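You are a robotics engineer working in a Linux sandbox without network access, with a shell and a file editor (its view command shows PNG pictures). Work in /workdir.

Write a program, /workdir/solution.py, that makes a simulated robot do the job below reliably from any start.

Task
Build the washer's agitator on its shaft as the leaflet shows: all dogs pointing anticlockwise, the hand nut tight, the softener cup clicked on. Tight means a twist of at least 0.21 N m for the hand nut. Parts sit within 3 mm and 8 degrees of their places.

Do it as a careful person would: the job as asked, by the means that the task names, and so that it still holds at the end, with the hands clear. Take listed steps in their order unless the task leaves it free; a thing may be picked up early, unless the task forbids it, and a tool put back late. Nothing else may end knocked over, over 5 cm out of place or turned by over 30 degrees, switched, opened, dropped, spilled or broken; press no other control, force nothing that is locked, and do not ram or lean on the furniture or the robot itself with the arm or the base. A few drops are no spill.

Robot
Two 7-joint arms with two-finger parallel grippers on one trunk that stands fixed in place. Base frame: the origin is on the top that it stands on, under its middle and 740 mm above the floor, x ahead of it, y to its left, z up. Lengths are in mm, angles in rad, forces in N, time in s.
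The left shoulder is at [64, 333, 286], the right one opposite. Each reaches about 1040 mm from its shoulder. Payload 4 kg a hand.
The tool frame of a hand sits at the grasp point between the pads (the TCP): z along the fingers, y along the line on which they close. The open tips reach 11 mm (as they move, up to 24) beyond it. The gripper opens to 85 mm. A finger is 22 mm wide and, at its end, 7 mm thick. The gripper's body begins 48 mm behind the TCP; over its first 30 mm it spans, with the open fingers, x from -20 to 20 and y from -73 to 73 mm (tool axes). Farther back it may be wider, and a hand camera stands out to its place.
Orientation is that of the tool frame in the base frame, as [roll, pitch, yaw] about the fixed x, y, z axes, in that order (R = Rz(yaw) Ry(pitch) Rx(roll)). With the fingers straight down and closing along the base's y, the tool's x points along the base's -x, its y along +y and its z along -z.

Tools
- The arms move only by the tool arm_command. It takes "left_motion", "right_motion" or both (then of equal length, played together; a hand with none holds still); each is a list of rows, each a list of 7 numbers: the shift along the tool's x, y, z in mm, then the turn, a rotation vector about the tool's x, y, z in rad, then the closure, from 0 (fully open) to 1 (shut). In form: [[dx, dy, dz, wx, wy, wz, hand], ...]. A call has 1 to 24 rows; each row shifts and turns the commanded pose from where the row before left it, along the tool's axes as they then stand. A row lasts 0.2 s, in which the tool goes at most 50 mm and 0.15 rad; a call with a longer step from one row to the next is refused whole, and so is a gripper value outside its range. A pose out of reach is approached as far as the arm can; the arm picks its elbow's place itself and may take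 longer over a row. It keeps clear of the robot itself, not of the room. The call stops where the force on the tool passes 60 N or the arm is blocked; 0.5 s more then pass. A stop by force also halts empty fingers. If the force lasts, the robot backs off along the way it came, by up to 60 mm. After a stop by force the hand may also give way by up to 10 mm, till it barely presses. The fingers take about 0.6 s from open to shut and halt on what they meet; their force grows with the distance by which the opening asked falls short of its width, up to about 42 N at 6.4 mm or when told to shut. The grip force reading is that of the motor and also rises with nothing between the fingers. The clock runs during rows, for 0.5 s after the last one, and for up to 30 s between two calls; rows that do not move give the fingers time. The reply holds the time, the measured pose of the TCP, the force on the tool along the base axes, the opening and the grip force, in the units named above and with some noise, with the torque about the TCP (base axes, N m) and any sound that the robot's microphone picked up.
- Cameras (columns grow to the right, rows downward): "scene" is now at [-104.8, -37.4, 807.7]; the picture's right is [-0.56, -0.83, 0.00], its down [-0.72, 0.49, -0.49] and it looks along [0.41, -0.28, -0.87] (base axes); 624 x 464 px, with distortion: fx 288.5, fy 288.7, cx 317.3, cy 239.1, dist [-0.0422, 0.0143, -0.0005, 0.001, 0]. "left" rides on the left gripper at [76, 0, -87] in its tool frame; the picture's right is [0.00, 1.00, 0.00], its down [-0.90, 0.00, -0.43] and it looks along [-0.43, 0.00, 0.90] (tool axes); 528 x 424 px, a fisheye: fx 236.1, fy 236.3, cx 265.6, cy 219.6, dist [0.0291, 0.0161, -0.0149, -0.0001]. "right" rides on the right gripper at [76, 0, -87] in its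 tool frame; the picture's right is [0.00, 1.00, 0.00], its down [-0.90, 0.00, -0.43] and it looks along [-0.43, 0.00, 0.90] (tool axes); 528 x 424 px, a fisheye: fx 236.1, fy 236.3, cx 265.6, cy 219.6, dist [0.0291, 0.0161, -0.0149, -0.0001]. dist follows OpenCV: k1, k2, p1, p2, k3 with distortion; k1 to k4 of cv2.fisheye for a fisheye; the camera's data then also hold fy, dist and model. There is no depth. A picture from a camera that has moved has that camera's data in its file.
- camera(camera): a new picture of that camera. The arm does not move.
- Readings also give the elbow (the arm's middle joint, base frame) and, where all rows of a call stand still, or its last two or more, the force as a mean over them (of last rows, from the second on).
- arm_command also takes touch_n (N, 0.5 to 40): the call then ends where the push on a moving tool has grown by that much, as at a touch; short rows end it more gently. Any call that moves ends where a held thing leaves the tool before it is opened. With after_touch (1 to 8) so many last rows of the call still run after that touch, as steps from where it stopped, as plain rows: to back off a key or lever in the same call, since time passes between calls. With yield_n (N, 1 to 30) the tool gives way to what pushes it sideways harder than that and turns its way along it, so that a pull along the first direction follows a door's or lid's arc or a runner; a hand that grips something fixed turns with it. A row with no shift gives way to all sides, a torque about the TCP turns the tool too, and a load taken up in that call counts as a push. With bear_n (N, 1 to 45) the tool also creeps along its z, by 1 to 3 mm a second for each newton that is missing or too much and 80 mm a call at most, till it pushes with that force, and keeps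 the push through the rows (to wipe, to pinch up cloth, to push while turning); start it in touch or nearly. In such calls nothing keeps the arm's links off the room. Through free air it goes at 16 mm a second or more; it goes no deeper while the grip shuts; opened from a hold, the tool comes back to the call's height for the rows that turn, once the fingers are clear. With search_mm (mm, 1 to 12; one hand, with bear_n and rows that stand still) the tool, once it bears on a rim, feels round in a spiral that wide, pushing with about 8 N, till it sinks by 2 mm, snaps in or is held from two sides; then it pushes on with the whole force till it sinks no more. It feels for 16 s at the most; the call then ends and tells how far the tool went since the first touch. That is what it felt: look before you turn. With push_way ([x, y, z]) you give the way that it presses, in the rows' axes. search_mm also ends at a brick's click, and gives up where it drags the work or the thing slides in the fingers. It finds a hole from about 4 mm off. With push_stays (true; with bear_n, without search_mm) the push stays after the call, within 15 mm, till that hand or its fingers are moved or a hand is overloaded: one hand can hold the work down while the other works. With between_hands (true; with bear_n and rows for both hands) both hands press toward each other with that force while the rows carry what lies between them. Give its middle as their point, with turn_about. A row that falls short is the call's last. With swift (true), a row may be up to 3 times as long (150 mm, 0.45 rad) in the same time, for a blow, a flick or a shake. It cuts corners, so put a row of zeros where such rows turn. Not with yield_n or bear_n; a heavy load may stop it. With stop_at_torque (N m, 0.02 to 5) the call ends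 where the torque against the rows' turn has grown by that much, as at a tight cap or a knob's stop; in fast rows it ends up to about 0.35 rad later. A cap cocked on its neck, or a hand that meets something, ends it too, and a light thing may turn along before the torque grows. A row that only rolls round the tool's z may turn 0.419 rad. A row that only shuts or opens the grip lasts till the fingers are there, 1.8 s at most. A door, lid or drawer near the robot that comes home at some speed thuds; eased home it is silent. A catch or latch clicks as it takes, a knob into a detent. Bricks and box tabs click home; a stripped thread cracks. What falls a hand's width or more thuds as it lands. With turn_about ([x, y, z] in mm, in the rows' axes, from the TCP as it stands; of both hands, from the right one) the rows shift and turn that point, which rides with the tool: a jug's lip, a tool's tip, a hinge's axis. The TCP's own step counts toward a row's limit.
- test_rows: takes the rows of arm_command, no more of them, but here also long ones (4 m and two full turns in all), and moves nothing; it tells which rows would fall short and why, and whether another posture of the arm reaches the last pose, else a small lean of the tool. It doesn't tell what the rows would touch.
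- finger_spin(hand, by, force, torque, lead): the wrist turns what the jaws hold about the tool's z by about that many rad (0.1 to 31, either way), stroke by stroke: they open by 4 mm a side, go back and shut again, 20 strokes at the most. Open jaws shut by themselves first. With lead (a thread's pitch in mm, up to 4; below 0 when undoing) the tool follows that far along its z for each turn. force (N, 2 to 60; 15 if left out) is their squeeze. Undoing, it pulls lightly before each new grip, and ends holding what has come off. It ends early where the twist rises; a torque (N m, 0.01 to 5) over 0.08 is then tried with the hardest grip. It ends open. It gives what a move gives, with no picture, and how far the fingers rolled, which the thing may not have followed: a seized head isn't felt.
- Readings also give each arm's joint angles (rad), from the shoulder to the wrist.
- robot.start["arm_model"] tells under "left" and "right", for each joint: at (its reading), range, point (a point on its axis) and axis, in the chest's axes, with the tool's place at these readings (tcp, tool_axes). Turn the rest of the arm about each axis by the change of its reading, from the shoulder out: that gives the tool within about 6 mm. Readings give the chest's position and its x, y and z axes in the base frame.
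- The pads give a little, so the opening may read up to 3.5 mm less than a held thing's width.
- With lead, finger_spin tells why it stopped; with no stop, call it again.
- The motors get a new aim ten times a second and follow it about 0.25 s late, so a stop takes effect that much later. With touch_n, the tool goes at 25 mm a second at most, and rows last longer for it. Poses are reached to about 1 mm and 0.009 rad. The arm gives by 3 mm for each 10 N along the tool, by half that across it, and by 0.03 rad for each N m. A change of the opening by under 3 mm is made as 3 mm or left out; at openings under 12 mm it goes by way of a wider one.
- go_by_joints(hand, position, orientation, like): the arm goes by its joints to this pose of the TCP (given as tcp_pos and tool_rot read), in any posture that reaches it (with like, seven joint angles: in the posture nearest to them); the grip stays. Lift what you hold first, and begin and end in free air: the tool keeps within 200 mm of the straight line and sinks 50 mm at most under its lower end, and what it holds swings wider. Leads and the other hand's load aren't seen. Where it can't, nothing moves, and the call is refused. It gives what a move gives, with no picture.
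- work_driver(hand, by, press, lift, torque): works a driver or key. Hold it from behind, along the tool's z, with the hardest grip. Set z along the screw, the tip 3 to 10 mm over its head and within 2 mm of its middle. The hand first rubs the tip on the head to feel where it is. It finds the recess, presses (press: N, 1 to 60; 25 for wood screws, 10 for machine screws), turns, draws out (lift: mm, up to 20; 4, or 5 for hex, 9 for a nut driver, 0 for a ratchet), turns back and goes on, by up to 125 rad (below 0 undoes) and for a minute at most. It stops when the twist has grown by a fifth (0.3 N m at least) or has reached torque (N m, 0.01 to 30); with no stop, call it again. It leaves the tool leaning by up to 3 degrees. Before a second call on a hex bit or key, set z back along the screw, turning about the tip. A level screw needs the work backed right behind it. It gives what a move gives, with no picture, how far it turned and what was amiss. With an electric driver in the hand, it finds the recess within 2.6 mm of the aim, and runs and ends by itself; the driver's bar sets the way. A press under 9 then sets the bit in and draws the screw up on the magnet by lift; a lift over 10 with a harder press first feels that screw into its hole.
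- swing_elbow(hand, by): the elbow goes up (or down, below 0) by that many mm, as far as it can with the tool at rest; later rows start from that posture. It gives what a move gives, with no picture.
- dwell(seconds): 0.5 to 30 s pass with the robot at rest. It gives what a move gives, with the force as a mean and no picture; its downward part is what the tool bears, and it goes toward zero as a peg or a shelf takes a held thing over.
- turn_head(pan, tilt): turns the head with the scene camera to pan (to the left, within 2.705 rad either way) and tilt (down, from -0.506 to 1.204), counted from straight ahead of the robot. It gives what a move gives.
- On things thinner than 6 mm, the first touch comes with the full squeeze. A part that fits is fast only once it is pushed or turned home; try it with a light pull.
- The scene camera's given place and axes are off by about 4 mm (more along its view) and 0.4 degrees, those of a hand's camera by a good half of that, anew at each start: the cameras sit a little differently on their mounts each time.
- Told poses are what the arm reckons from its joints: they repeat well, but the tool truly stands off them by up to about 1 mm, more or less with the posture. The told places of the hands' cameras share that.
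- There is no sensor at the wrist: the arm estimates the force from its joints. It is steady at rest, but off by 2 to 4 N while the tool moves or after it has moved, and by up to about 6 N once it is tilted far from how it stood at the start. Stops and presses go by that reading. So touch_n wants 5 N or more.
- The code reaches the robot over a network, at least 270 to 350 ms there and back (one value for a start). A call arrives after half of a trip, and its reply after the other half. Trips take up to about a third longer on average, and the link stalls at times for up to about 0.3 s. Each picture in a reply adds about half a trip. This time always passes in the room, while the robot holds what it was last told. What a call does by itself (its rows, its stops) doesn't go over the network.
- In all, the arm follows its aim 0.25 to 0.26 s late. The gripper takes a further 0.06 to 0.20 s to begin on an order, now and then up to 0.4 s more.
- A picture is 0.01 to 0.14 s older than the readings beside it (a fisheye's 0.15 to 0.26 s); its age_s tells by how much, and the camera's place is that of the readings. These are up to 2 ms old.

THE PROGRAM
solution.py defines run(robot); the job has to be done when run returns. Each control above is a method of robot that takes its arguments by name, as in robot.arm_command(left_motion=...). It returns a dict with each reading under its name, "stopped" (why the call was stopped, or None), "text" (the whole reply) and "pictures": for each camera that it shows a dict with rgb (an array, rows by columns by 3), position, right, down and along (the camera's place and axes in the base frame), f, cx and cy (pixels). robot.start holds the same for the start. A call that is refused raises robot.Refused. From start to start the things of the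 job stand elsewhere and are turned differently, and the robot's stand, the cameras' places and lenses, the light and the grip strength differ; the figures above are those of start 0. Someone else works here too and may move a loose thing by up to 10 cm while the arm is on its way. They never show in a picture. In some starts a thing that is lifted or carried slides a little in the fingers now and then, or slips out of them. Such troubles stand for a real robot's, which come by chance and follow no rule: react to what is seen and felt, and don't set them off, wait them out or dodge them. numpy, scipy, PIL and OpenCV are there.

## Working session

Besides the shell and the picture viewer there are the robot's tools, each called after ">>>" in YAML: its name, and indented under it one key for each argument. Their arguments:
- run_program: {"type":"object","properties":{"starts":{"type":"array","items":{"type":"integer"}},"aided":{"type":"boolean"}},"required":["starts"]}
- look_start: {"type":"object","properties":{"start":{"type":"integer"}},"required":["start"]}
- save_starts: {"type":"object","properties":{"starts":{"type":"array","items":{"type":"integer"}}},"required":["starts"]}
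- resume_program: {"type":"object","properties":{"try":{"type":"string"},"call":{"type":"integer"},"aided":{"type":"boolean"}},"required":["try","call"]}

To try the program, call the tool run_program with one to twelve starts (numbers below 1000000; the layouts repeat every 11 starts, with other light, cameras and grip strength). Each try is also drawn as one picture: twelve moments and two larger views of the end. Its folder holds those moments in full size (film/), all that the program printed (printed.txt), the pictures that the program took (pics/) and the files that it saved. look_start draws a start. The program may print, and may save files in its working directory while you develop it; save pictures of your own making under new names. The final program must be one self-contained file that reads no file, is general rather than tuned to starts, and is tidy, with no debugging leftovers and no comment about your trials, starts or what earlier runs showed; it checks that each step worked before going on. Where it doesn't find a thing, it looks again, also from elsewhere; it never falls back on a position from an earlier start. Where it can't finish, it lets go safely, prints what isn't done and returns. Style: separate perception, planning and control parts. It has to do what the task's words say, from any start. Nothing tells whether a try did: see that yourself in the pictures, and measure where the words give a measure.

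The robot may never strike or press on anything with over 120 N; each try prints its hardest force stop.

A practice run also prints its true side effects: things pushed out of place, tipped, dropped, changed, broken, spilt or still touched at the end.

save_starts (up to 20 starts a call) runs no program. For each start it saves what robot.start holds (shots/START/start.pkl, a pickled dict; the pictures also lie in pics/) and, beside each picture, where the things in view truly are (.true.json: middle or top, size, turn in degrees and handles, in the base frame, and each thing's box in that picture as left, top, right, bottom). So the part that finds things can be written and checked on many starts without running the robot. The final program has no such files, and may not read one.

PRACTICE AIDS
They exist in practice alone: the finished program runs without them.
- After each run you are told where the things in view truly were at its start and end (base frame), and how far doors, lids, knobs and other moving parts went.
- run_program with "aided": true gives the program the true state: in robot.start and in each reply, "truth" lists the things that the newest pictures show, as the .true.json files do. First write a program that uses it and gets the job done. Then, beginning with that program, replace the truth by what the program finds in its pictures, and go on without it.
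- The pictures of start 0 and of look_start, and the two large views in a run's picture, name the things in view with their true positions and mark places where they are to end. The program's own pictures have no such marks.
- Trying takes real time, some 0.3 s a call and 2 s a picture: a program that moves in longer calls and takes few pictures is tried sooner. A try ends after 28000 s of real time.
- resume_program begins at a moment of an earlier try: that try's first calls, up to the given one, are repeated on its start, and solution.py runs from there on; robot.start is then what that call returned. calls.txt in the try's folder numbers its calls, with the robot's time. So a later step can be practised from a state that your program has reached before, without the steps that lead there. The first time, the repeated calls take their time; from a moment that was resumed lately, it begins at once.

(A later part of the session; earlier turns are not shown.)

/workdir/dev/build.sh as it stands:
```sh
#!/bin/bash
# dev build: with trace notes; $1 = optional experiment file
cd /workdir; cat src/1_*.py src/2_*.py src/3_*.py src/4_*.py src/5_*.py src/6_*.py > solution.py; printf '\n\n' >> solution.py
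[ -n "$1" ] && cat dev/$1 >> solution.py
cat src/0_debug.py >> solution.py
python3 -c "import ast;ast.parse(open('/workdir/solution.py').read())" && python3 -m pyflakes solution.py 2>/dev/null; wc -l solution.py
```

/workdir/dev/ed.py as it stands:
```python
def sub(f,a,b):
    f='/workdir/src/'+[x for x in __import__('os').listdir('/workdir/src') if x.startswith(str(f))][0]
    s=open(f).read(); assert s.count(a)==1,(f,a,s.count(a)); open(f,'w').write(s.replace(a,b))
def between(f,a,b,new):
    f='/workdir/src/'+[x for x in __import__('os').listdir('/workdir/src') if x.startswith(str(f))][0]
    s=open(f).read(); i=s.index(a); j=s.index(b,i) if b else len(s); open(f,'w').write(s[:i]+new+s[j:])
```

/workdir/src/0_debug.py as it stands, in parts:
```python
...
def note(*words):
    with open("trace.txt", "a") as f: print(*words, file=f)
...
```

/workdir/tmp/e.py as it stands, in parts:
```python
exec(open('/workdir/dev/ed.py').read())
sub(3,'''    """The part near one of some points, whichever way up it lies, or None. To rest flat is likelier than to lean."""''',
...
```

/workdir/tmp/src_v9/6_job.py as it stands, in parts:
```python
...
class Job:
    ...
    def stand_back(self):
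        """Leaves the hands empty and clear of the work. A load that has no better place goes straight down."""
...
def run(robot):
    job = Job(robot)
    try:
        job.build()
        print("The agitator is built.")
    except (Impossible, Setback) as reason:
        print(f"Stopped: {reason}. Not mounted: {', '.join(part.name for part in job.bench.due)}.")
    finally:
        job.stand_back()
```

>>> run_program:
  starts: [102,104,105,106,107,108,109,110,111,112,113,115]

```text
start 102: the program ran to its end; ended at 953 s after 420 calls; force stops 0; side effects: none; picture: runs/056_start102/film.png
truly, at the start (base frame, mm): vaned base middle [165.0, -663.0, 83.0], turned 125.0 degrees; thrust ring middle [410.0, -284.0, 4.0], turned 130.0 degrees; spiral auger middle [143.0, -9.0, 47.0], turned 75.0 degrees; drive cam middle [375.0, -30.0, 12.0], turned -21.0 degrees; agitator dog middle [420.0, 94.0, 9.0], turned -39.0 degrees; agitator dog middle [341.0, 123.0, 9.0], turned 106.0 degrees; agitator dog middle [249.0, -42.0, 9.0], turned 9.0 degrees; agitator dog middle [392.0, 185.0, 9.0], turned -180.0 degrees; dog retainer middle [387.0, -425.0, 8.0], turned 17.0 degrees; hand nut middle [390.0, -169.0, 9.0], turned -172.0 degrees; softener cup middle [8.0, 138.0, 48.0], turned 0.0 degrees
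truly, at the end (base frame, mm): vaned base middle [200.0, -250.0, 95.0], turned -92.0 degrees; thrust ring middle [200.0, -250.0, 93.0], turned 133.0 degrees; spiral auger middle [200.0, -250.0, 144.0], turned 29.0 degrees; drive cam middle [199.0, -250.0, 189.0], turned 0.0 degrees; agitator dog middle [207.0, -281.0, 192.0], turned -92.0 degrees; agitator dog middle [168.0, -257.0, 192.0], turned -178.0 degrees; agitator dog middle [231.0, -242.0, 192.0], turned -1.0 degrees; agitator dog middle [192.0, -218.0, 192.0], turned 90.0 degrees; dog retainer middle [199.0, -250.0, 209.0], turned 62.0 degrees; hand nut middle [200.0, -250.0, 226.0], turned 155.0 degrees; softener cup middle [200.0, -250.0, 232.0], turned -60.0 degrees
Trying again: the fingers did not close on the thrust ring.
The agitator is built.
calls 420

start 104: the program ran to its end; ended at 1607 s after 661 calls; force stops 0; side effects: none; picture: runs/056_start104/film.png
truly, at the start (base frame, mm): vaned base middle [205.0, -593.0, 83.0], turned -146.0 degrees; thrust ring middle [360.0, -354.0, 4.0], turned 2.0 degrees; spiral auger middle [130.0, -38.0, 47.0], turned 87.0 degrees; drive cam middle [361.0, -70.0, 12.0], turned -74.0 degrees; agitator dog middle [320.0, 158.0, 9.0], turned -22.0 degrees; agitator dog middle [233.0, -72.0, 9.0], turned 1.0 degrees; agitator dog middle [368.0, -268.0, 9.0], turned 170.0 degrees; agitator dog middle [234.0, -115.0, 9.0], turned 99.0 degrees; dog retainer middle [428.0, -520.0, 8.0], turned 14.0 degrees; hand nut middle [402.0, -169.0, 9.0], turned -39.0 degrees; softener cup middle [165.0, 180.0, 48.0], turned -9.0 degrees
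truly, at the end (base frame, mm): vaned base middle [201.0, -250.0, 95.0], turned -90.0 degrees; thrust ring middle [201.0, -250.0, 93.0], turned 33.0 degrees; spiral auger middle [200.0, -250.0, 144.0], turned 40.0 degrees; drive cam middle [201.0, -251.0, 189.0], turned -90.0 degrees; agitator dog middle [208.0, -282.0, 192.0], turned -90.0 degrees; agitator dog middle [231.0, -244.0, 192.0], turned 1.0 degrees; agitator dog middle [193.0, -219.0, 192.0], turned 91.0 degrees; agitator dog middle [169.0, -258.0, 192.0], turned 180.0 degrees; dog retainer middle [199.0, -250.0, 209.0], turned 74.0 degrees; hand nut middle [200.0, -250.0, 226.0], turned -70.0 degrees; softener cup middle [200.0, -250.0, 232.0], turned -54.0 degrees
Trying again: the part slipped out of the fingers.
Trying again: the part slipped out of the fingers.
The agitator is built.
calls 661

start 105: the program ran to its end; ended at 1774 s after 744 calls; force stops 0; side effects: none; picture: runs/056_start105/film.png
truly, at the start (base frame, mm): vaned base middle [197.0, -617.0, 83.0], turned -38.0 degrees; thrust ring middle [399.0, -327.0, 4.0], turned 79.0 degrees; spiral auger middle [60.0, 146.0, 47.0], turned 24.0 degrees; drive cam middle [312.0, -41.0, 12.0], turned -152.0 degrees; agitator dog middle [393.0, -179.0, 9.0], turned -138.0 degrees; agitator dog middle [406.0, -39.0, 9.0], turned -32.0 degrees; agitator dog middle [379.0, -224.0, 9.0], turned 121.0 degrees; agitator dog middle [318.0, 133.0, 9.0], turned -94.0 degrees; dog retainer middle [406.0, -446.0, 8.0], turned -12.0 degrees; hand nut middle [82.0, -74.0, 9.0], turned -141.0 degrees; softener cup middle [221.0, 105.0, 48.0], turned -10.0 degrees
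truly, at the end (base frame, mm): vaned base middle [199.0, -251.0, 95.0], turned 90.0 degrees; spiral auger middle [200.0, -251.0, 144.0], turned -28.0 degrees; hand nut middle [200.0, -250.0, 226.0], turned -154.0 degrees; softener cup middle [200.0, -251.0, 232.0], turned -55.0 degrees
Trying again: the part slipped out of the fingers.
Trying again: the part slipped out of the fingers.
Trying again: the part slipped out of the fingers.
Trying again: the dog is not in the hand.
The agitator is built.
calls 744

start 106: the program ran to its end; ended at 880 s after 394 calls; force stops 0; side effects: none; picture: runs/056_start106/film.png
truly, at the start (base frame, mm): vaned base middle [182.0, -548.0, 83.0], turned 146.0 degrees; thrust ring middle [391.0, -313.0, 4.0], turned 47.0 degrees; spiral auger middle [193.0, 15.0, 47.0], turned 82.0 degrees; drive cam middle [408.0, 29.0, 12.0], turned -17.0 degrees; agitator dog middle [358.0, -75.0, 9.0], turned -13.0 degrees; agitator dog middle [355.0, 164.0, 9.0], turned 73.0 degrees; agitator dog middle [209.0, 170.0, 9.0], turned 32.0 degrees; agitator dog middle [393.0, 227.0, 9.0], turned 38.0 degrees; dog retainer middle [396.0, -447.0, 8.0], turned 124.0 degrees; hand nut middle [314.0, 41.0, 9.0], turned 133.0 degrees; softener cup middle [114.0, 170.0, 48.0], turned -19.0 degrees
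truly, at the end (base frame, mm): vaned base middle [200.0, -250.0, 95.0], turned -92.0 degrees; thrust ring middle [200.0, -249.0, 93.0], turned 73.0 degrees; spiral auger middle [200.0, -250.0, 144.0], turned 36.0 degrees; drive cam middle [200.0, -250.0, 189.0], turned 0.0 degrees; agitator dog middle [208.0, -282.0, 192.0], turned -91.0 degrees; agitator dog middle [194.0, -218.0, 192.0], turned 86.0 degrees; agitator dog middle [169.0, -258.0, 192.0], turned -178.0 degrees; agitator dog middle [233.0, -243.0, 192.0], turned -3.0 degrees; dog retainer middle [199.0, -250.0, 209.0], turned 168.0 degrees; hand nut middle [200.0, -250.0, 226.0], turned 68.0 degrees; softener cup middle [200.0, -250.0, 232.0], turned -65.0 degrees
The agitator is built.
calls 394

start 107: the program ran to its end; ended at 911 s after 410 calls; force stops 0; side effects: none; picture: runs/056_start107/film.png
truly, at the start (base frame, mm): vaned base middle [206.0, -544.0, 83.0], turned 99.0 degrees; thrust ring middle [394.0, -278.0, 4.0], turned 162.0 degrees; spiral auger middle [193.0, -77.0, 47.0], turned -73.0 degrees; drive cam middle [357.0, -29.0, 12.0], turned 16.0 degrees; agitator dog middle [396.0, -152.0, 9.0], turned -62.0 degrees; agitator dog middle [334.0, 75.0, 9.0], turned -130.0 degrees; agitator dog middle [311.0, 136.0, 9.0], turned -63.0 degrees; agitator dog middle [68.0, -62.0, 9.0], turned 179.0 degrees; dog retainer middle [395.0, -461.0, 8.0], turned -153.0 degrees; hand nut middle [402.0, 168.0, 9.0], turned 115.0 degrees; softener cup middle [122.0, 194.0, 48.0], turned 62.0 degrees
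truly, at the end (base frame, mm): vaned base middle [200.0, -250.0, 95.0], turned -180.0 degrees; spiral auger middle [200.0, -250.0, 144.0], turned -117.0 degrees; agitator dog middle [170.0, -258.0, 192.0], turned -179.0 degrees; hand nut middle [200.0, -250.0, 226.0], turned 53.0 degrees; softener cup middle [200.0, -250.0, 232.0], turned 32.0 degrees
The agitator is built.
calls 410

start 108: the program ran to its end; ended at 928 s after 430 calls; force stops 0; side effects: none; picture: runs/056_start108/film.png
truly, at the start (base frame, mm): vaned base middle [165.0, -526.0, 83.0], turned 177.0 degrees; thrust ring middle [399.0, -286.0, 4.0], turned 17.0 degrees; spiral auger middle [152.0, -24.0, 47.0], turned 95.0 degrees; drive cam middle [340.0, -35.0, 12.0], turned -62.0 degrees; agitator dog middle [357.0, 105.0, 9.0], turned -8.0 degrees; agitator dog middle [348.0, 179.0, 9.0], turned -146.0 degrees; agitator dog middle [356.0, -121.0, 9.0], turned -49.0 degrees; agitator dog middle [278.0, 79.0, 9.0], turned 50.0 degrees; dog retainer middle [357.0, -398.0, 8.0], turned 16.0 degrees; hand nut middle [381.0, -209.0, 9.0], turned 174.0 degrees; softener cup middle [180.0, 170.0, 48.0], turned 15.0 degrees
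truly, at the end (base frame, mm): vaned base middle [200.0, -250.0, 95.0], turned -89.0 degrees; thrust ring middle [200.0, -250.0, 93.0], turned 41.0 degrees; spiral auger middle [200.0, -250.0, 144.0], turned 65.0 degrees; drive cam middle [201.0, -250.0, 189.0], turned -90.0 degrees; agitator dog middle [208.0, -281.0, 192.0], turned -90.0 degrees; agitator dog middle [193.0, -219.0, 192.0], turned 90.0 degrees; agitator dog middle [169.0, -258.0, 192.0], turned 179.0 degrees; agitator dog middle [232.0, -242.0, 192.0], turned 0.0 degrees; dog retainer middle [199.0, -250.0, 209.0], turned 61.0 degrees; hand nut middle [200.0, -250.0, 226.0], turned 159.0 degrees; softener cup middle [200.0, -250.0, 232.0], turned -30.0 degrees
Trying again: the fingers did not close on the vaned base.
The agitator is built.
calls 430

start 109: the program ran to its end; ended at 939 s after 410 calls; force stops 0; side effects: none; picture: runs/056_start109/film.png
truly, at the start (base frame, mm): vaned base middle [188.0, -579.0, 83.0], turned 164.0 degrees; thrust ring middle [395.0, -275.0, 4.0], turned 166.0 degrees; spiral auger middle [140.0, -3.0, 47.0], turned 89.0 degrees; drive cam middle [363.0, -62.0, 12.0], turned 166.0 degrees; agitator dog middle [359.0, 147.0, 9.0], turned 24.0 degrees; agitator dog middle [261.0, 37.0, 9.0], turned 40.0 degrees; agitator dog middle [282.0, 158.0, 9.0], turned 56.0 degrees; agitator dog middle [206.0, -101.0, 9.0], turned 94.0 degrees; dog retainer middle [403.0, -519.0, 8.0], turned -129.0 degrees; hand nut middle [272.0, -56.0, 9.0], turned -70.0 degrees; softener cup middle [121.0, 194.0, 48.0], turned 163.0 degrees
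truly, at the end (base frame, mm): vaned base middle [200.0, -250.0, 95.0], turned -90.0 degrees; thrust ring middle [200.0, -250.0, 93.0], turned -179.0 degrees; spiral auger middle [200.0, -250.0, 144.0], turned 44.0 degrees; drive cam middle [200.0, -251.0, 189.0], turned 180.0 degrees; agitator dog middle [208.0, -281.0, 192.0], turned -88.0 degrees; agitator dog middle [232.0, -243.0, 192.0], turned 1.0 degrees; agitator dog middle [169.0, -258.0, 192.0], turned 180.0 degrees; agitator dog middle [193.0, -219.0, 192.0], turned 90.0 degrees; dog retainer middle [200.0, -249.0, 209.0], turned -69.0 degrees; hand nut middle [200.0, -250.0, 226.0], turned -114.0 degrees; softener cup middle [200.0, -250.0, 232.0], turned 133.0 degrees
Trying again: the fingers did not close on the hand nut.
The agitator is built.
calls 410

start 110: the program ran to its end; ended at 1119 s after 496 calls; force stops 0; side effects: none; picture: runs/056_start110/film.png
truly, at the start (base frame, mm): vaned base middle [171.0, -612.0, 83.0], turned 70.0 degrees; thrust ring middle [323.0, -410.0, 4.0], turned 33.0 degrees; spiral auger middle [165.0, -35.0, 47.0], turned 94.0 degrees; drive cam middle [321.0, -46.0, 12.0], turned 97.0 degrees; agitator dog middle [68.0, 118.0, 9.0], turned 15.0 degrees; agitator dog middle [386.0, -222.0, 9.0], turned -106.0 degrees; agitator dog middle [311.0, 223.0, 9.0], turned 51.0 degrees; agitator dog middle [416.0, -110.0, 9.0], turned -92.0 degrees; dog retainer middle [378.0, -551.0, 8.0], turned -159.0 degrees; hand nut middle [401.0, -276.0, 9.0], turned -53.0 degrees; softener cup middle [417.0, 99.0, 48.0], turned 148.0 degrees
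truly, at the end (base frame, mm): vaned base middle [201.0, -250.0, 95.0], turned -180.0 degrees; thrust ring middle [200.0, -250.0, 93.0], turned 109.0 degrees; spiral auger middle [200.0, -250.0, 144.0], turned 64.0 degrees; drive cam middle [200.0, -250.0, 189.0], turned 89.0 degrees; agitator dog middle [207.0, -281.0, 192.0], turned -89.0 degrees; agitator dog middle [169.0, -257.0, 192.0], turned 178.0 degrees; agitator dog middle [194.0, -218.0, 192.0], turned 90.0 degrees; agitator dog middle [232.0, -243.0, 192.0], turned -2.0 degrees; dog retainer middle [201.0, -250.0, 209.0], turned -100.0 degrees; hand nut middle [200.0, -250.0, 226.0], turned -68.0 degrees; softener cup middle [200.0, -250.0, 232.0], turned 133.0 degrees
Trying again: the part slipped out of the fingers.
Trying again: the part slipped out of the fingers.
Trying again: the part slipped out of the fingers.
The agitator is built.
calls 496

start 111: the program ran to its end; ended at 916 s after 405 calls; force stops 0; side effects: none; picture: runs/056_start111/film.png
truly, at the start (base frame, mm): vaned base middle [187.0, -560.0, 83.0], turned 75.0 degrees; thrust ring middle [404.0, -223.0, 4.0], turned 0.0 degrees; spiral auger middle [136.0, 12.0, 47.0], turned 93.0 degrees; drive cam middle [366.0, -56.0, 12.0], turned -138.0 degrees; agitator dog middle [388.0, 173.0, 9.0], turned -22.0 degrees; agitator dog middle [234.0, -29.0, 9.0], turned 180.0 degrees; agitator dog middle [318.0, 114.0, 9.0], turned -21.0 degrees; agitator dog middle [430.0, -154.0, 9.0], turned 163.0 degrees; dog retainer middle [379.0, -556.0, 8.0], turned 21.0 degrees; hand nut middle [379.0, 95.0, 9.0], turned -67.0 degrees; softener cup middle [201.0, 236.0, 48.0], turned -74.0 degrees
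truly, at the end (base frame, mm): vaned base middle [200.0, -250.0, 95.0], turned -180.0 degrees; thrust ring middle [201.0, -249.0, 93.0], turned 15.0 degrees; spiral auger middle [200.0, -250.0, 144.0], turned 49.0 degrees; drive cam middle [201.0, -250.0, 189.0], turned -180.0 degrees; agitator dog middle [231.0, -243.0, 192.0], turned 3.0 degrees; agitator dog middle [193.0, -219.0, 192.0], turned 91.0 degrees; agitator dog middle [208.0, -282.0, 192.0], turned -89.0 degrees; agitator dog middle [169.0, -257.0, 192.0], turned -180.0 degrees; dog retainer middle [200.0, -250.0, 209.0], turned 81.0 degrees; hand nut middle [200.0, -250.0, 226.0], turned -129.0 degrees; softener cup middle [200.0, -250.0, 232.0], turned 1.0 degrees
Trying again: the fingers met something on the way to the softener cup.
The agitator is built.
calls 405

start 112: the program ran to its end; ended at 956 s after 414 calls; force stops 0; side effects: none; picture: runs/056_start112/film.png
truly, at the start (base frame, mm): vaned base middle [196.0, -531.0, 83.0], turned -179.0 degrees; thrust ring middle [377.0, -250.0, 4.0], turned 72.0 degrees; spiral auger middle [242.0, 17.0, 47.0], turned 91.0 degrees; drive cam middle [407.0, -9.0, 12.0], turned 87.0 degrees; agitator dog middle [390.0, -125.0, 9.0], turned -91.0 degrees; agitator dog middle [317.0, -77.0, 9.0], turned 88.0 degrees; agitator dog middle [25.0, -208.0, 9.0], turned 118.0 degrees; agitator dog middle [358.0, 93.0, 9.0], turned 139.0 degrees; dog retainer middle [367.0, -479.0, 8.0], turned -154.0 degrees; hand nut middle [410.0, -346.0, 9.0], turned -134.0 degrees; softener cup middle [140.0, 195.0, 48.0], turned 142.0 degrees
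truly, at the end (base frame, mm): vaned base middle [200.0, -250.0, 95.0], turned -90.0 degrees; spiral auger middle [200.0, -250.0, 144.0], turned 60.0 degrees; agitator dog middle [230.0, -243.0, 192.0], turned 1.0 degrees; softener cup middle [200.0, -250.0, 232.0], turned 97.0 degrees
The agitator is built.
calls 414

start 113: the program ran to its end; ended at 882 s after 388 calls; force stops 0; side effects: none; picture: runs/056_start113/film.png
truly, at the start (base frame, mm): vaned base middle [165.0, -663.0, 83.0], turned 125.0 degrees; thrust ring middle [410.0, -284.0, 4.0], turned 130.0 degrees; spiral auger middle [143.0, -9.0, 47.0], turned 75.0 degrees; drive cam middle [375.0, -30.0, 12.0], turned -21.0 degrees; agitator dog middle [420.0, 94.0, 9.0], turned -39.0 degrees; agitator dog middle [341.0, 123.0, 9.0], turned 106.0 degrees; agitator dog middle [249.0, -42.0, 9.0], turned 9.0 degrees; agitator dog middle [392.0, 185.0, 9.0], turned -180.0 degrees; dog retainer middle [387.0, -425.0, 8.0], turned 17.0 degrees; hand nut middle [390.0, -169.0, 9.0], turned -172.0 degrees; softener cup middle [8.0, 138.0, 48.0], turned 0.0 degrees
truly, at the end (base frame, mm): vaned base middle [201.0, -249.0, 95.0], turned -90.0 degrees; thrust ring middle [201.0, -249.0, 93.0], turned 165.0 degrees; spiral auger middle [200.0, -249.0, 144.0], turned 30.0 degrees; drive cam middle [199.0, -250.0, 189.0], turned 0.0 degrees; agitator dog middle [206.0, -282.0, 192.0], turned -93.0 degrees; agitator dog middle [168.0, -257.0, 192.0], turned -178.0 degrees; agitator dog middle [231.0, -242.0, 192.0], turned 0.0 degrees; agitator dog middle [192.0, -219.0, 192.0], turned 90.0 degrees; dog retainer middle [200.0, -251.0, 209.0], turned 62.0 degrees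; hand nut middle [200.0, -250.0, 226.0], turned 155.0 degrees; softener cup middle [200.0, -249.0, 232.0], turned -60.0 degrees
The agitator is built.
calls 388

start 115: the program ran to its end; ended at 873 s after 409 calls; force stops 0; side effects: none; picture: runs/056_start115/film.png
truly, at the start (base frame, mm): vaned base middle [205.0, -593.0, 83.0], turned -146.0 degrees; thrust ring middle [360.0, -354.0, 4.0], turned 2.0 degrees; spiral auger middle [130.0, -38.0, 47.0], turned 87.0 degrees; drive cam middle [361.0, -70.0, 12.0], turned -74.0 degrees; agitator dog middle [320.0, 158.0, 9.0], turned -22.0 degrees; agitator dog middle [233.0, -72.0, 9.0], turned 1.0 degrees; agitator dog middle [368.0, -267.0, 9.0], turned 170.0 degrees; agitator dog middle [234.0, -115.0, 9.0], turned 99.0 degrees; dog retainer middle [428.0, -520.0, 8.0], turned 14.0 degrees; hand nut middle [402.0, -169.0, 9.0], turned -39.0 degrees; softener cup middle [165.0, 180.0, 48.0], turned -9.0 degrees
truly, at the end (base frame, mm): vaned base middle [200.0, -250.0, 95.0], turned -91.0 degrees; thrust ring middle [201.0, -250.0, 93.0], turned 33.0 degrees; spiral auger middle [200.0, -250.0, 144.0], turned 43.0 degrees; drive cam middle [200.0, -250.0, 189.0], turned -91.0 degrees; agitator dog middle [207.0, -282.0, 192.0], turned -92.0 degrees; agitator dog middle [232.0, -244.0, 192.0], turned 0.0 degrees; agitator dog middle [194.0, -219.0, 192.0], turned 91.0 degrees; agitator dog middle [169.0, -256.0, 192.0], turned 179.0 degrees; dog retainer middle [200.0, -249.0, 209.0], turned 74.0 degrees; hand nut middle [200.0, -250.0, 226.0], turned -71.0 degrees; softener cup middle [200.0, -250.0, 232.0], turned -54.0 degrees
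The agitator is built.
calls 409
```

```bash
cd /workdir; for r in 056_start104 056_start105; do echo $r; grep -v '^    ' runs/$r/trace.txt | cut -c1-150 | grep -v '^carry\|^recheck None\|^grip\|^lowered.*True\|^close-up' | sed -n '4,200p' | grep -v '^confirm.*array' ; done
```

```text
056_start104
approach vaned base right [ 205.5 -592.7  174.3] -60 0 43 0.0 True
recheck (array([ 0., -0.,  4.]), array([-0. ,  0. , -4.1]))
approach thrust ring right [ 359.3 -353.6   21.8] 0 0 57 0.1 True
approach auger right [173.7 -49.8 100.4] 75 0 4.5 0.1 True
approach drive cam right [362.4 -71.   37.7] 45 0 24 0.1 True
approach dog right [316.2 151.9  34.5] 70 0 13 0.1 True
approach dog right [232.  -77.9  34.5] 93 0 13 0.7 True
approach dog right [ 368.1 -259.6   34.5] 81 0 13 1.2 True
approach dog right [ 241.1 -114.8   38. ] 10 0 13 13.9 True
SETBACK the part slipped out of the fingers
examined dog [247.0, -172.0, 0.0] 3 None
searched [('retainer', [428.0, -521.0], 1.0), ('hand nut', [402.0, -169.0], 1.0), ('softener cup', [165.0, 180.0], 0.91), ('dog', [266.0, 58.0], 0.56)
examined dog [266.0, 58.0, 9.0] 3 (array([264.3,  60.3,   5.3]), array([-0.99, -0.17, -0.  ]), np.float64(0.8), [142])
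approach dog right [262.3  64.1  22.8] 118 0 18 107.3 False
set down [245. -42.  25.] [-67, 89]
lean at 100.0
examined dog [230.0, -40.0, 17.0] 3 (array([224.1, -39.3,   5.3]), array([-0.99, -0.17, -0.  ]), np.float64(0.76), [149])
approach dog right [217.2 -38.6  25.1] 174 20 18 104.6 False
set down [250.  -6.  22.] [-67, 69]
lean at 140.0
examined dog [230.0, 0.0, 17.0] 3 (array([236.5,  -1.7,   4.7]), array([ 0.97, -0.25,  0.  ]), np.float64(0.95), [164])
approach dog right [233.7  -8.3  23.7] -111 10 27.5 51.0 False
set down [244.  28.  21.] [-67, 13]
SETBACK the part slipped out of the fingers
examined dog [223.0, 13.0, 0.0] 3 (array([234.8,  28.7,   6.9]), array([-0.97, -0.12, -0.23]), np.float64(0.7), [98])
approach dog right [228.6  28.1  24.4] -175 20 18 103.7 False
set down [288. -29.  22.] [-67, 69]
lean at 140.0
examined dog [270.0, -20.0, 17.0] 3 (array([278.2, -24.3,   4.7]), array([ 0.97, -0.25,  0.  ]), np.float64(0.91), [164])
approach dog right [274.6 -30.6  23.7] -117 10 27.5 50.9 False
set down [283.   7.  22.] [-67, 13]
lean at 140.0
examined dog [270.0, 20.0, 9.0] 3 (array([274.6,  16.4,   9. ]), array([ 0., -0.,  1.]), np.float64(0.89), [190])
approach dog right [272.6   9.4  34.5] 74 0 13 0.3 True
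approach retainer right [ 428.1 -521.1   29.7] -30 0 24 0.0 True
lowered retainer [ 0.5  0.2 14.5] 216.0 False
approach hand nut right [ 402.1 -169.4   27.7] 30 0 31 0.1 True
lowered hand nut [-0.5 -0.2  7.4] 224.9 False
spin 17.453 False
spin 12.566 False
spin 8.098 True
approach softener cup right [164.9 179.7  99.2] 75 0 36 0.1 True
056_start105
approach vaned base right [ 197.9 -615.3  174.3] -60 0 43 0.1 True
SETBACK the part slipped out of the fingers
examined vaned base [237.0, -499.0, 0.0] 3 (array([ 222.5, -528.3,   82.5]), array([ 0., -0.,  1.]), np.float64(0.98), [347])
approach vaned base right [ 222.5 -528.3  174.3] -45 0 43 0.1 True
SETBACK the part slipped out of the fingers
examined vaned base [265.0, -465.0, 0.0] 3 (array([ 241.8, -495. ,   82.5]), array([-0.,  0.,  1.]), np.float64(0.99), [373])
approach vaned base right [ 241.8 -495.   174.3] -45 0 43 0.0 True
approach thrust ring right [ 398.8 -326.5   21.8] 0 0 57 0.0 True
approach auger right [103.7 144.6 100.4] 90 0 4.5 0.1 True
approach drive cam right [312.2 -43.2  37.7] 45 0 24 0.1 True
approach dog right [ 384.7 -220.2   34.5] 30 0 13 0.2 True
approach dog right [402.4 -46.1  34.5] 59 0 13 0.3 True
approach dog right [311.2 133.   34.5] -5 0 13 1.2 True
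SETBACK the part slipped out of the fingers
examined dog [316.0, 54.0, 0.0] 3 None
examined dog [393.0, -179.0, 9.0] 3 (array([ 393. , -179.5,    9. ]), array([-0., -0.,  1.]), np.float64(0.91), [191])
approach dog right [ 388.2 -174.1   34.5] -48 0 13 1.3 True
examined dog [312.0, 150.0, 9.0] 3 (array([311.9, 151.4,   5.3]), array([-0.99, -0.17, -0.  ]), np.float64(0.68), [110])
approach dog right [307.6 147.5  25.1] -138 -20 18 126.1 False
set down [261. -45.  32.] [-67, 109]
lean at 140.0
examined dog [250.0, -40.0, 17.0] 3 (array([247.5, -40. ,   5.3]), array([-0.99, -0.17, -0.  ]), np.float64(0.85), [147])
approach dog right [238.  -35.3  25. ] 154 30 18 101.6 False
SETBACK the dog is not in the hand
examined dog [238.0, -46.0, 0.0] 3 (array([258.6, -39.8,   7. ]), array([-0.96, -0.13, -0.23]), np.float64(0.7), [95])
approach dog right [249.2 -41.1  24.5] -173 30 18 100.8 False
set down [231. -42.  22.] [-67, 69]
lean at 100.0
examined dog [210.0, -40.0, 17.0] 3 (array([218.7, -41.3,   4.7]), array([ 0.97, -0.25,  0.  ]), np.float64(0.69), [139])
approach dog right [217.8 -48.5  23.7] -94 10 27.5 50.7 False
set down [188. -23.  22.] [-67, 13]
lean at 100.0
examined dog [170.0, -20.0, 9.0] 3 (array([172.4, -21. ,   9. ]), array([ 0., -0.,  1.]), np.float64(0.89), [174])
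approach dog right [172.7 -28.2  34.5] 93 0 13 0.4 True
approach retainer right [ 405.5 -446.8   29.7] -15 0 24 0.1 True
approach hand nut left [ 82.3 -76.8  24.9] -90 10 31 50.8 False
set down [211.  -2.  25.] [10, 0]
approach hand nut right [210.    0.   27.7] 45 0 31 0.4 True
lowered hand nut [ 0.2 -0.1  7.8] 225.3 False
spin 17.453 False
spin 15.708 False
spin 4.992 True
approach softener cup right [221.8 104.8  99.2] 75 0 36 0.1 True
```

View /workdir/runs/056_start105/film.png

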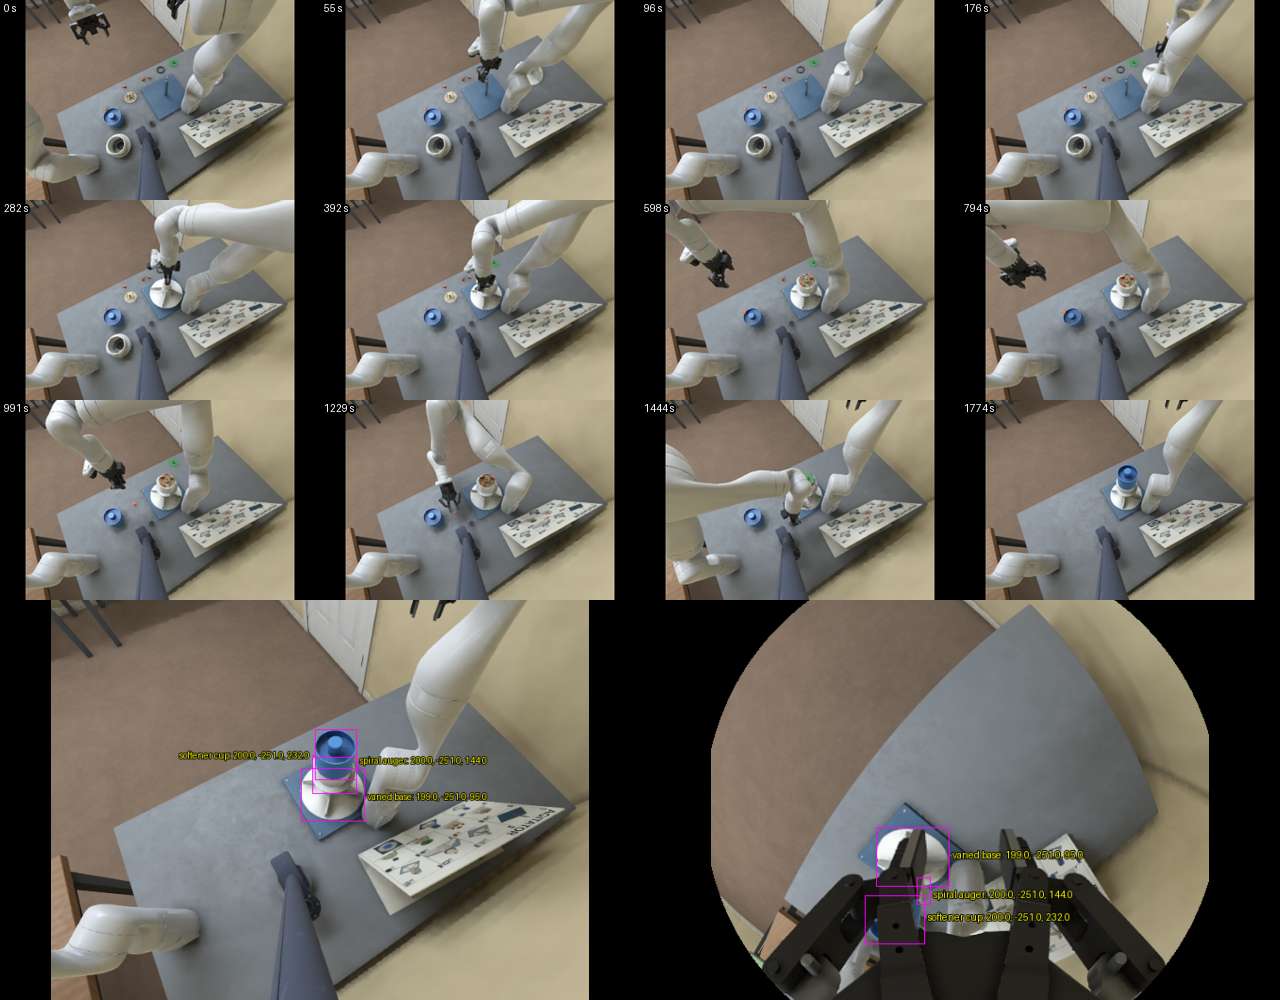

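```bash
cd /workdir; for r in 056_start102 056_start106 056_start111; do grep -B1 '^spin.*True' runs/$r/trace.txt | cut -c1-420; grep -A8 '^lowered softener' runs/$r/trace.txt | cut -c1-330 | head -5; done; cat dev/final.py; cat src/1_geometry.py
```

```text
    379 r 878.2 [199.3, -250.7, 245.5] [3.14, 0.007, -2.396] F [-0.4, 0.0, -0.8] w 44.9 0.1 q [-1.1, -0.7, -0.7, 2.3, -0.5, 1.4, -1.9] finger_spin fingers rolled: 5.219 strokes: 4 stopped: the twist at the wrist rose to the torque asked for
spin 5.219 True
lowered softener cup [-0.2 -0.   1.7] 185.7 False
    412 r 938.8 [199.9, -250.1, 283.1] [3.142, -0.007, 0.525] F [-1.1, -2.7, 19.0] w 36.7 37.8 q [1.0, -0.4, 0.3, 2.2, 0.1, 1.3, -0.2] {'bear_n': 22} heard: snap
    413 r 940.0 [199.6, -250.5, 283.2] [-3.138, -0.005, 0.525] F [-1.1, 0.6, 1.8] w 36.7 38.0 q [0.9, -0.4, 0.3, 2.2, 0.1, 1.3, -0.2] {'touch_n': 8.0} stopped in row 2 (right hand): the force on the tool changed by as much as was asked; the commanded pose now l
    414 r 941.5 [198.8, -250.7, 283.3] [-3.138, -0.005, 0.525] F [-0.4, 0.2, 0.4] w 45.6 0.1 q [0.9, -0.4, 0.3, 2.2, 0.1, 1.3, -0.2] 
    415 r 942.9 [198.1, -250.9, 328.4] [-3.138, -0.007, 0.524] F [0.5, -1.0, -1.7] w 45.6 0.1 q [0.9, -0.4, 0.2, 2.1, 0.1, 1.4, -0.2] 
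    355 r 809.4 [200.4, -250.2, 245.9] [-3.14, 0.007, -2.339] F [0.4, 1.0, -2.0] w 44.8 0.1 q [-1.1, -0.7, -0.7, 2.3, -0.5, 1.4, -1.8] finger_spin fingers rolled: 4.957 strokes: 4 stopped: the twist at the wrist rose to the torque asked for
spin 4.957 True
lowered softener cup [0.2 0.4 1.7] 185.7 True
    386 r 866.7 [202.2, -249.0, 282.8] [-3.136, 0.001, 0.517] F [-2.8, -0.3, 20.2] w 36.8 38.4 q [0.8, -0.3, 0.2, 2.2, 0.1, 1.3, -0.1] {'bear_n': 22} heard: snap
    387 r 867.9 [201.6, -250.0, 283.0] [-3.138, 0.003, 0.518] F [-0.3, 1.1, 0.4] w 36.8 38.4 q [0.8, -0.3, 0.2, 2.2, 0.1, 1.3, -0.1] {'touch_n': 8.0} stopped in row 2 (right hand): the force on the tool changed by as much as was asked; the commanded pose now l
    388 r 869.4 [201.6, -249.9, 282.9] [-3.138, 0.003, 0.518] F [0.1, 1.1, -0.7] w 45.5 0.0 q [0.8, -0.3, 0.2, 2.2, 0.1, 1.3, -0.1] 
    389 r 870.8 [200.8, -250.2, 328.6] [-3.138, 0.0, 0.519] F [0.4, 1.5, -1.5] w 45.5 0.1 q [0.8, -0.4, 0.2, 2.1, 0.1, 1.4, -0.1] 
    334 r 777.0 [200.0, -250.0, 244.3] [-3.142, 0.016, -2.639] F [-0.1, 0.1, 0.6] w 44.8 0.0 q [-1.2, -0.7, -0.7, 2.3, -0.5, 1.4, -2.0] finger_spin fingers rolled: 8.378 strokes: 5 stopped: the twist at the wrist rose to the torque asked for
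spin 8.378 True
lowered softener cup [ 0.4 -0.   0.9] 184.9 True
    397 r 903.8 [200.4, -249.1, 282.6] [3.14, -0.005, 0.524] F [-3.9, -2.5, 21.4] w 36.7 27.3 q [0.4, -0.3, -0.1, 2.2, -0.0, 1.3, 0.0] {'bear_n': 22} heard: snap
    398 r 905.0 [199.1, -249.7, 282.5] [3.14, -0.011, 0.524] F [-1.0, -0.3, 0.8] w 36.7 27.8 q [0.4, -0.3, -0.1, 2.2, -0.0, 1.3, 0.0] {'touch_n': 8.0} stopped in row 2 (right hand): the force on the tool changed by as much as was asked; the commanded pose now l
    399 r 906.5 [199.2, -249.6, 282.4] [3.137, -0.003, 0.524] F [-1.5, -0.8, 0.2] w 45.6 0.0 q [0.4, -0.3, -0.1, 2.2, -0.0, 1.3, 0.0] 
    400 r 907.9 [198.8, -250.0, 327.5] [3.137, -0.005, 0.524] F [-0.8, -1.5, -0.9] w 45.6 0.1 q [0.4, -0.4, -0.1, 2.1, -0.0, 1.4, 0.0] 
"""builds the final solution.py: the sources without the development notes"""
import glob,re,ast,sys
text=''.join(open(f).read() for f in sorted(glob.glob('/workdir/src/[1-6]_*.py')))
lines=[l for l in text.split('\n') if not re.match(r'\s*(note\(|trace\(|trace_look\(|FITS)',l)]
text=re.sub(r'\n{4,}','\n\n\n','\n'.join(lines)).rstrip('\n')+'\n'
ast.parse(text)
assert not re.search(r'\bnote\(|\btrace\(|trace_look|FITS',text),re.search(r'.*(\bnote\(|\btrace\(|trace_look|FITS).*',text)
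open(sys.argv[1] if len(sys.argv)>1 else '/workdir/solution.py','w').write(text)
for i,l in enumerate(text.split('\n'),1):
    if len(l)>120: print('long',i,len(l),l.strip()[:70])
tree=ast.parse(text)
names=[n.name for n in ast.walk(tree) if isinstance(n,(ast.FunctionDef,ast.ClassDef))]+[t.id for n in tree.body if isinstance(n,ast.Assign) for x in n.targets for t in ast.walk(x) if isinstance(t,ast.Name)]
print('unused',[n for n in names if len(re.findall(r'\b'+n+r'\b',text))<2 and not n.startswith('__')],len(text.split('\n')),'lines')
"""Builds the washer's agitator on its shaft, in the leaflet's order.

The file has six sections: geometry, the parts' shapes, perception, planning, control and the job.
Lengths are in mm and angles in rad. A pose is a 4 x 4 matrix, in the base frame unless named otherwise.
"""
import collections
import functools
import itertools
import math
from dataclasses import dataclass

import cv2
import numpy as np
from scipy import ndimage
from scipy.spatial import ConvexHull
from scipy.spatial.transform import Rotation

# ======================================================================================================
# Geometry
# ======================================================================================================

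UP = np.array([0.0, 0.0, 1.0])
TURN = 2 * math.pi
DEG = math.pi / 180


def pose_of(position=(0, 0, 0), rotvec=(0, 0, 0)):
    pose = np.eye(4)
    pose[:3, :3] = cv2.Rodrigues(np.array(rotvec, float))[0]
    pose[:3, 3] = position
    return pose


def pose_from_axes(position, axes):
    """The pose whose x, y and z axes are the given three, squared up."""
    u, _, vt = np.linalg.svd(np.array(axes, float).T)
    pose = pose_of(position)
    pose[:3, :3] = u @ vt
    return pose


def upright(x, y, z, yaw=0.0):
    return pose_of((x, y, z), (0, 0, yaw))


def tool_down(position, heading, lean=0.0):
    """Fingers down and the camera toward heading; a lean swings the wrist toward the camera's side."""
    return upright(*position, heading) @ pose_of(rotvec=(math.pi, 0, 0)) @ pose_of(rotvec=(0, -lean, 0))


def inverse(pose):
    return np.linalg.inv(pose)


def apply(pose, points):
    return np.asarray(points, float) @ pose[:3, :3].T + pose[:3, 3]


def shifted(pose, shift):
    return pose_of(shift) @ pose


def raised(pose, height):
    return shifted(pose, UP * height)


def nudged(pose, change, about):
    """pose after a shift change[:3] and a turn change[3:], both taken in the frame about."""
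    return about @ pose_of(change[:3], change[3:6]) @ inverse(about) @ pose


def yaw_of(pose):
    return math.atan2(pose[1, 0], pose[0, 0])


def lean_of(tool):
    return -math.asin(tool[2, 0])


def tilt_of(pose):
    return math.acos(np.clip(pose[2, 2], -1, 1))


def turn_between(a, b):
    """Rotation vector from pose a to pose b, in a's axes."""
    return Rotation.from_matrix(a[:3, :3].T @ b[:3, :3]).as_rotvec()


def steps_between(a, b, length, angle=0.14):
    """Evenly spaced poses on the straight way from a to b, the last being b."""
    shift, turn = b[:3, 3] - a[:3, 3], turn_between(a, b)
    count = max(1, math.ceil(np.linalg.norm(shift) / length), math.ceil(np.linalg.norm(turn) / angle))
    return [shifted(a, share * shift) @ pose_of(rotvec=share * turn) for share in np.arange(1, count + 1) / count]


def wrap(angle, period=TURN):
    return (angle + period / 2) % period - period / 2


def direction(angle):
    return np.array([math.cos(angle), math.sin(angle), 0.0])


def apart(a, b):
    """Level distance between two poses."""
    return float(np.hypot(*(a[:2, 3] - b[:2, 3])))


def circle(radius, count=48, centre=(0, 0)):
    angles = (np.arange(count) + 0.5) * TURN / count
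    return np.c_[np.cos(angles), np.sin(angles)] * radius / math.cos(math.pi / count) + centre


def rectangle(x0, x1, y0, y1):
    return np.array([[x1, y0], [x1, y1], [x0, y1], [x0, y0]], float)


def square(half):
    return rectangle(-half, half, -half, half)


def side_normals(outline):
    """Outward normals of an anticlockwise outline's sides."""
    sides = np.roll(outline, -1, axis=0) - outline
    return np.c_[sides[:, 1], -sides[:, 0], np.zeros(len(sides))] / np.linalg.norm(sides, axis=1)[:, None]


class Prism:
    """A convex outline drawn out along z."""

    def __init__(self, outline, low, high):
        self.outline, self.low, self.high = outline, low, high
        walls = side_normals(outline)
        self.normals = np.vstack([walls, UP, -UP])
        self.offsets = np.r_[(walls[:, :2] * outline).sum(1), high, -low]
        self.corners = np.vstack([np.c_[outline, np.full(len(outline), z)] for z in (low, high)])

    def gaps(self, points):
        return (points @ self.normals.T - self.offsets).max(1)

    def crossed(self, eye, points, inset=0.4):
        """Whether each line from eye through a point meets the prism, and whether it does so first."""
        rate = (points - eye) @ self.normals.T
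        rate[np.abs(rate) < 1e-9] = 1e-9
        at = (self.offsets - inset - self.normals @ eye) / rate
        enters = np.where(rate < 0, at, 0).max(1)
        met = enters < np.where(rate > 0, at, np.inf).min(1)
        return met, met & (enters < 1)


def cylinder(radius, low, high, count=48):
    return Prism(circle(radius, count), low, high)
```

```bash
cd /workdir; cat > tmp/e1.py <<'E'
exec(open('/workdir/dev/ed.py').read())
sub(6,'''    except (Impossible, Setback) as reason:
        print(f"Stopped: {reason}. Not mounted: {', '.join(part.name for part in job.bench.due)}.")
    finally:
        job.stand_back()''','''    except Exception as reason:
        note(__import__("traceback").format_exc())
        print(f"Stopped: {reason}. Not mounted: {', '.join(part.name for part in job.bench.due)}.")
    job.stand_back()''')
E
python3 tmp/e1.py; dev/build.sh
```

```text
2123 solution.py
```

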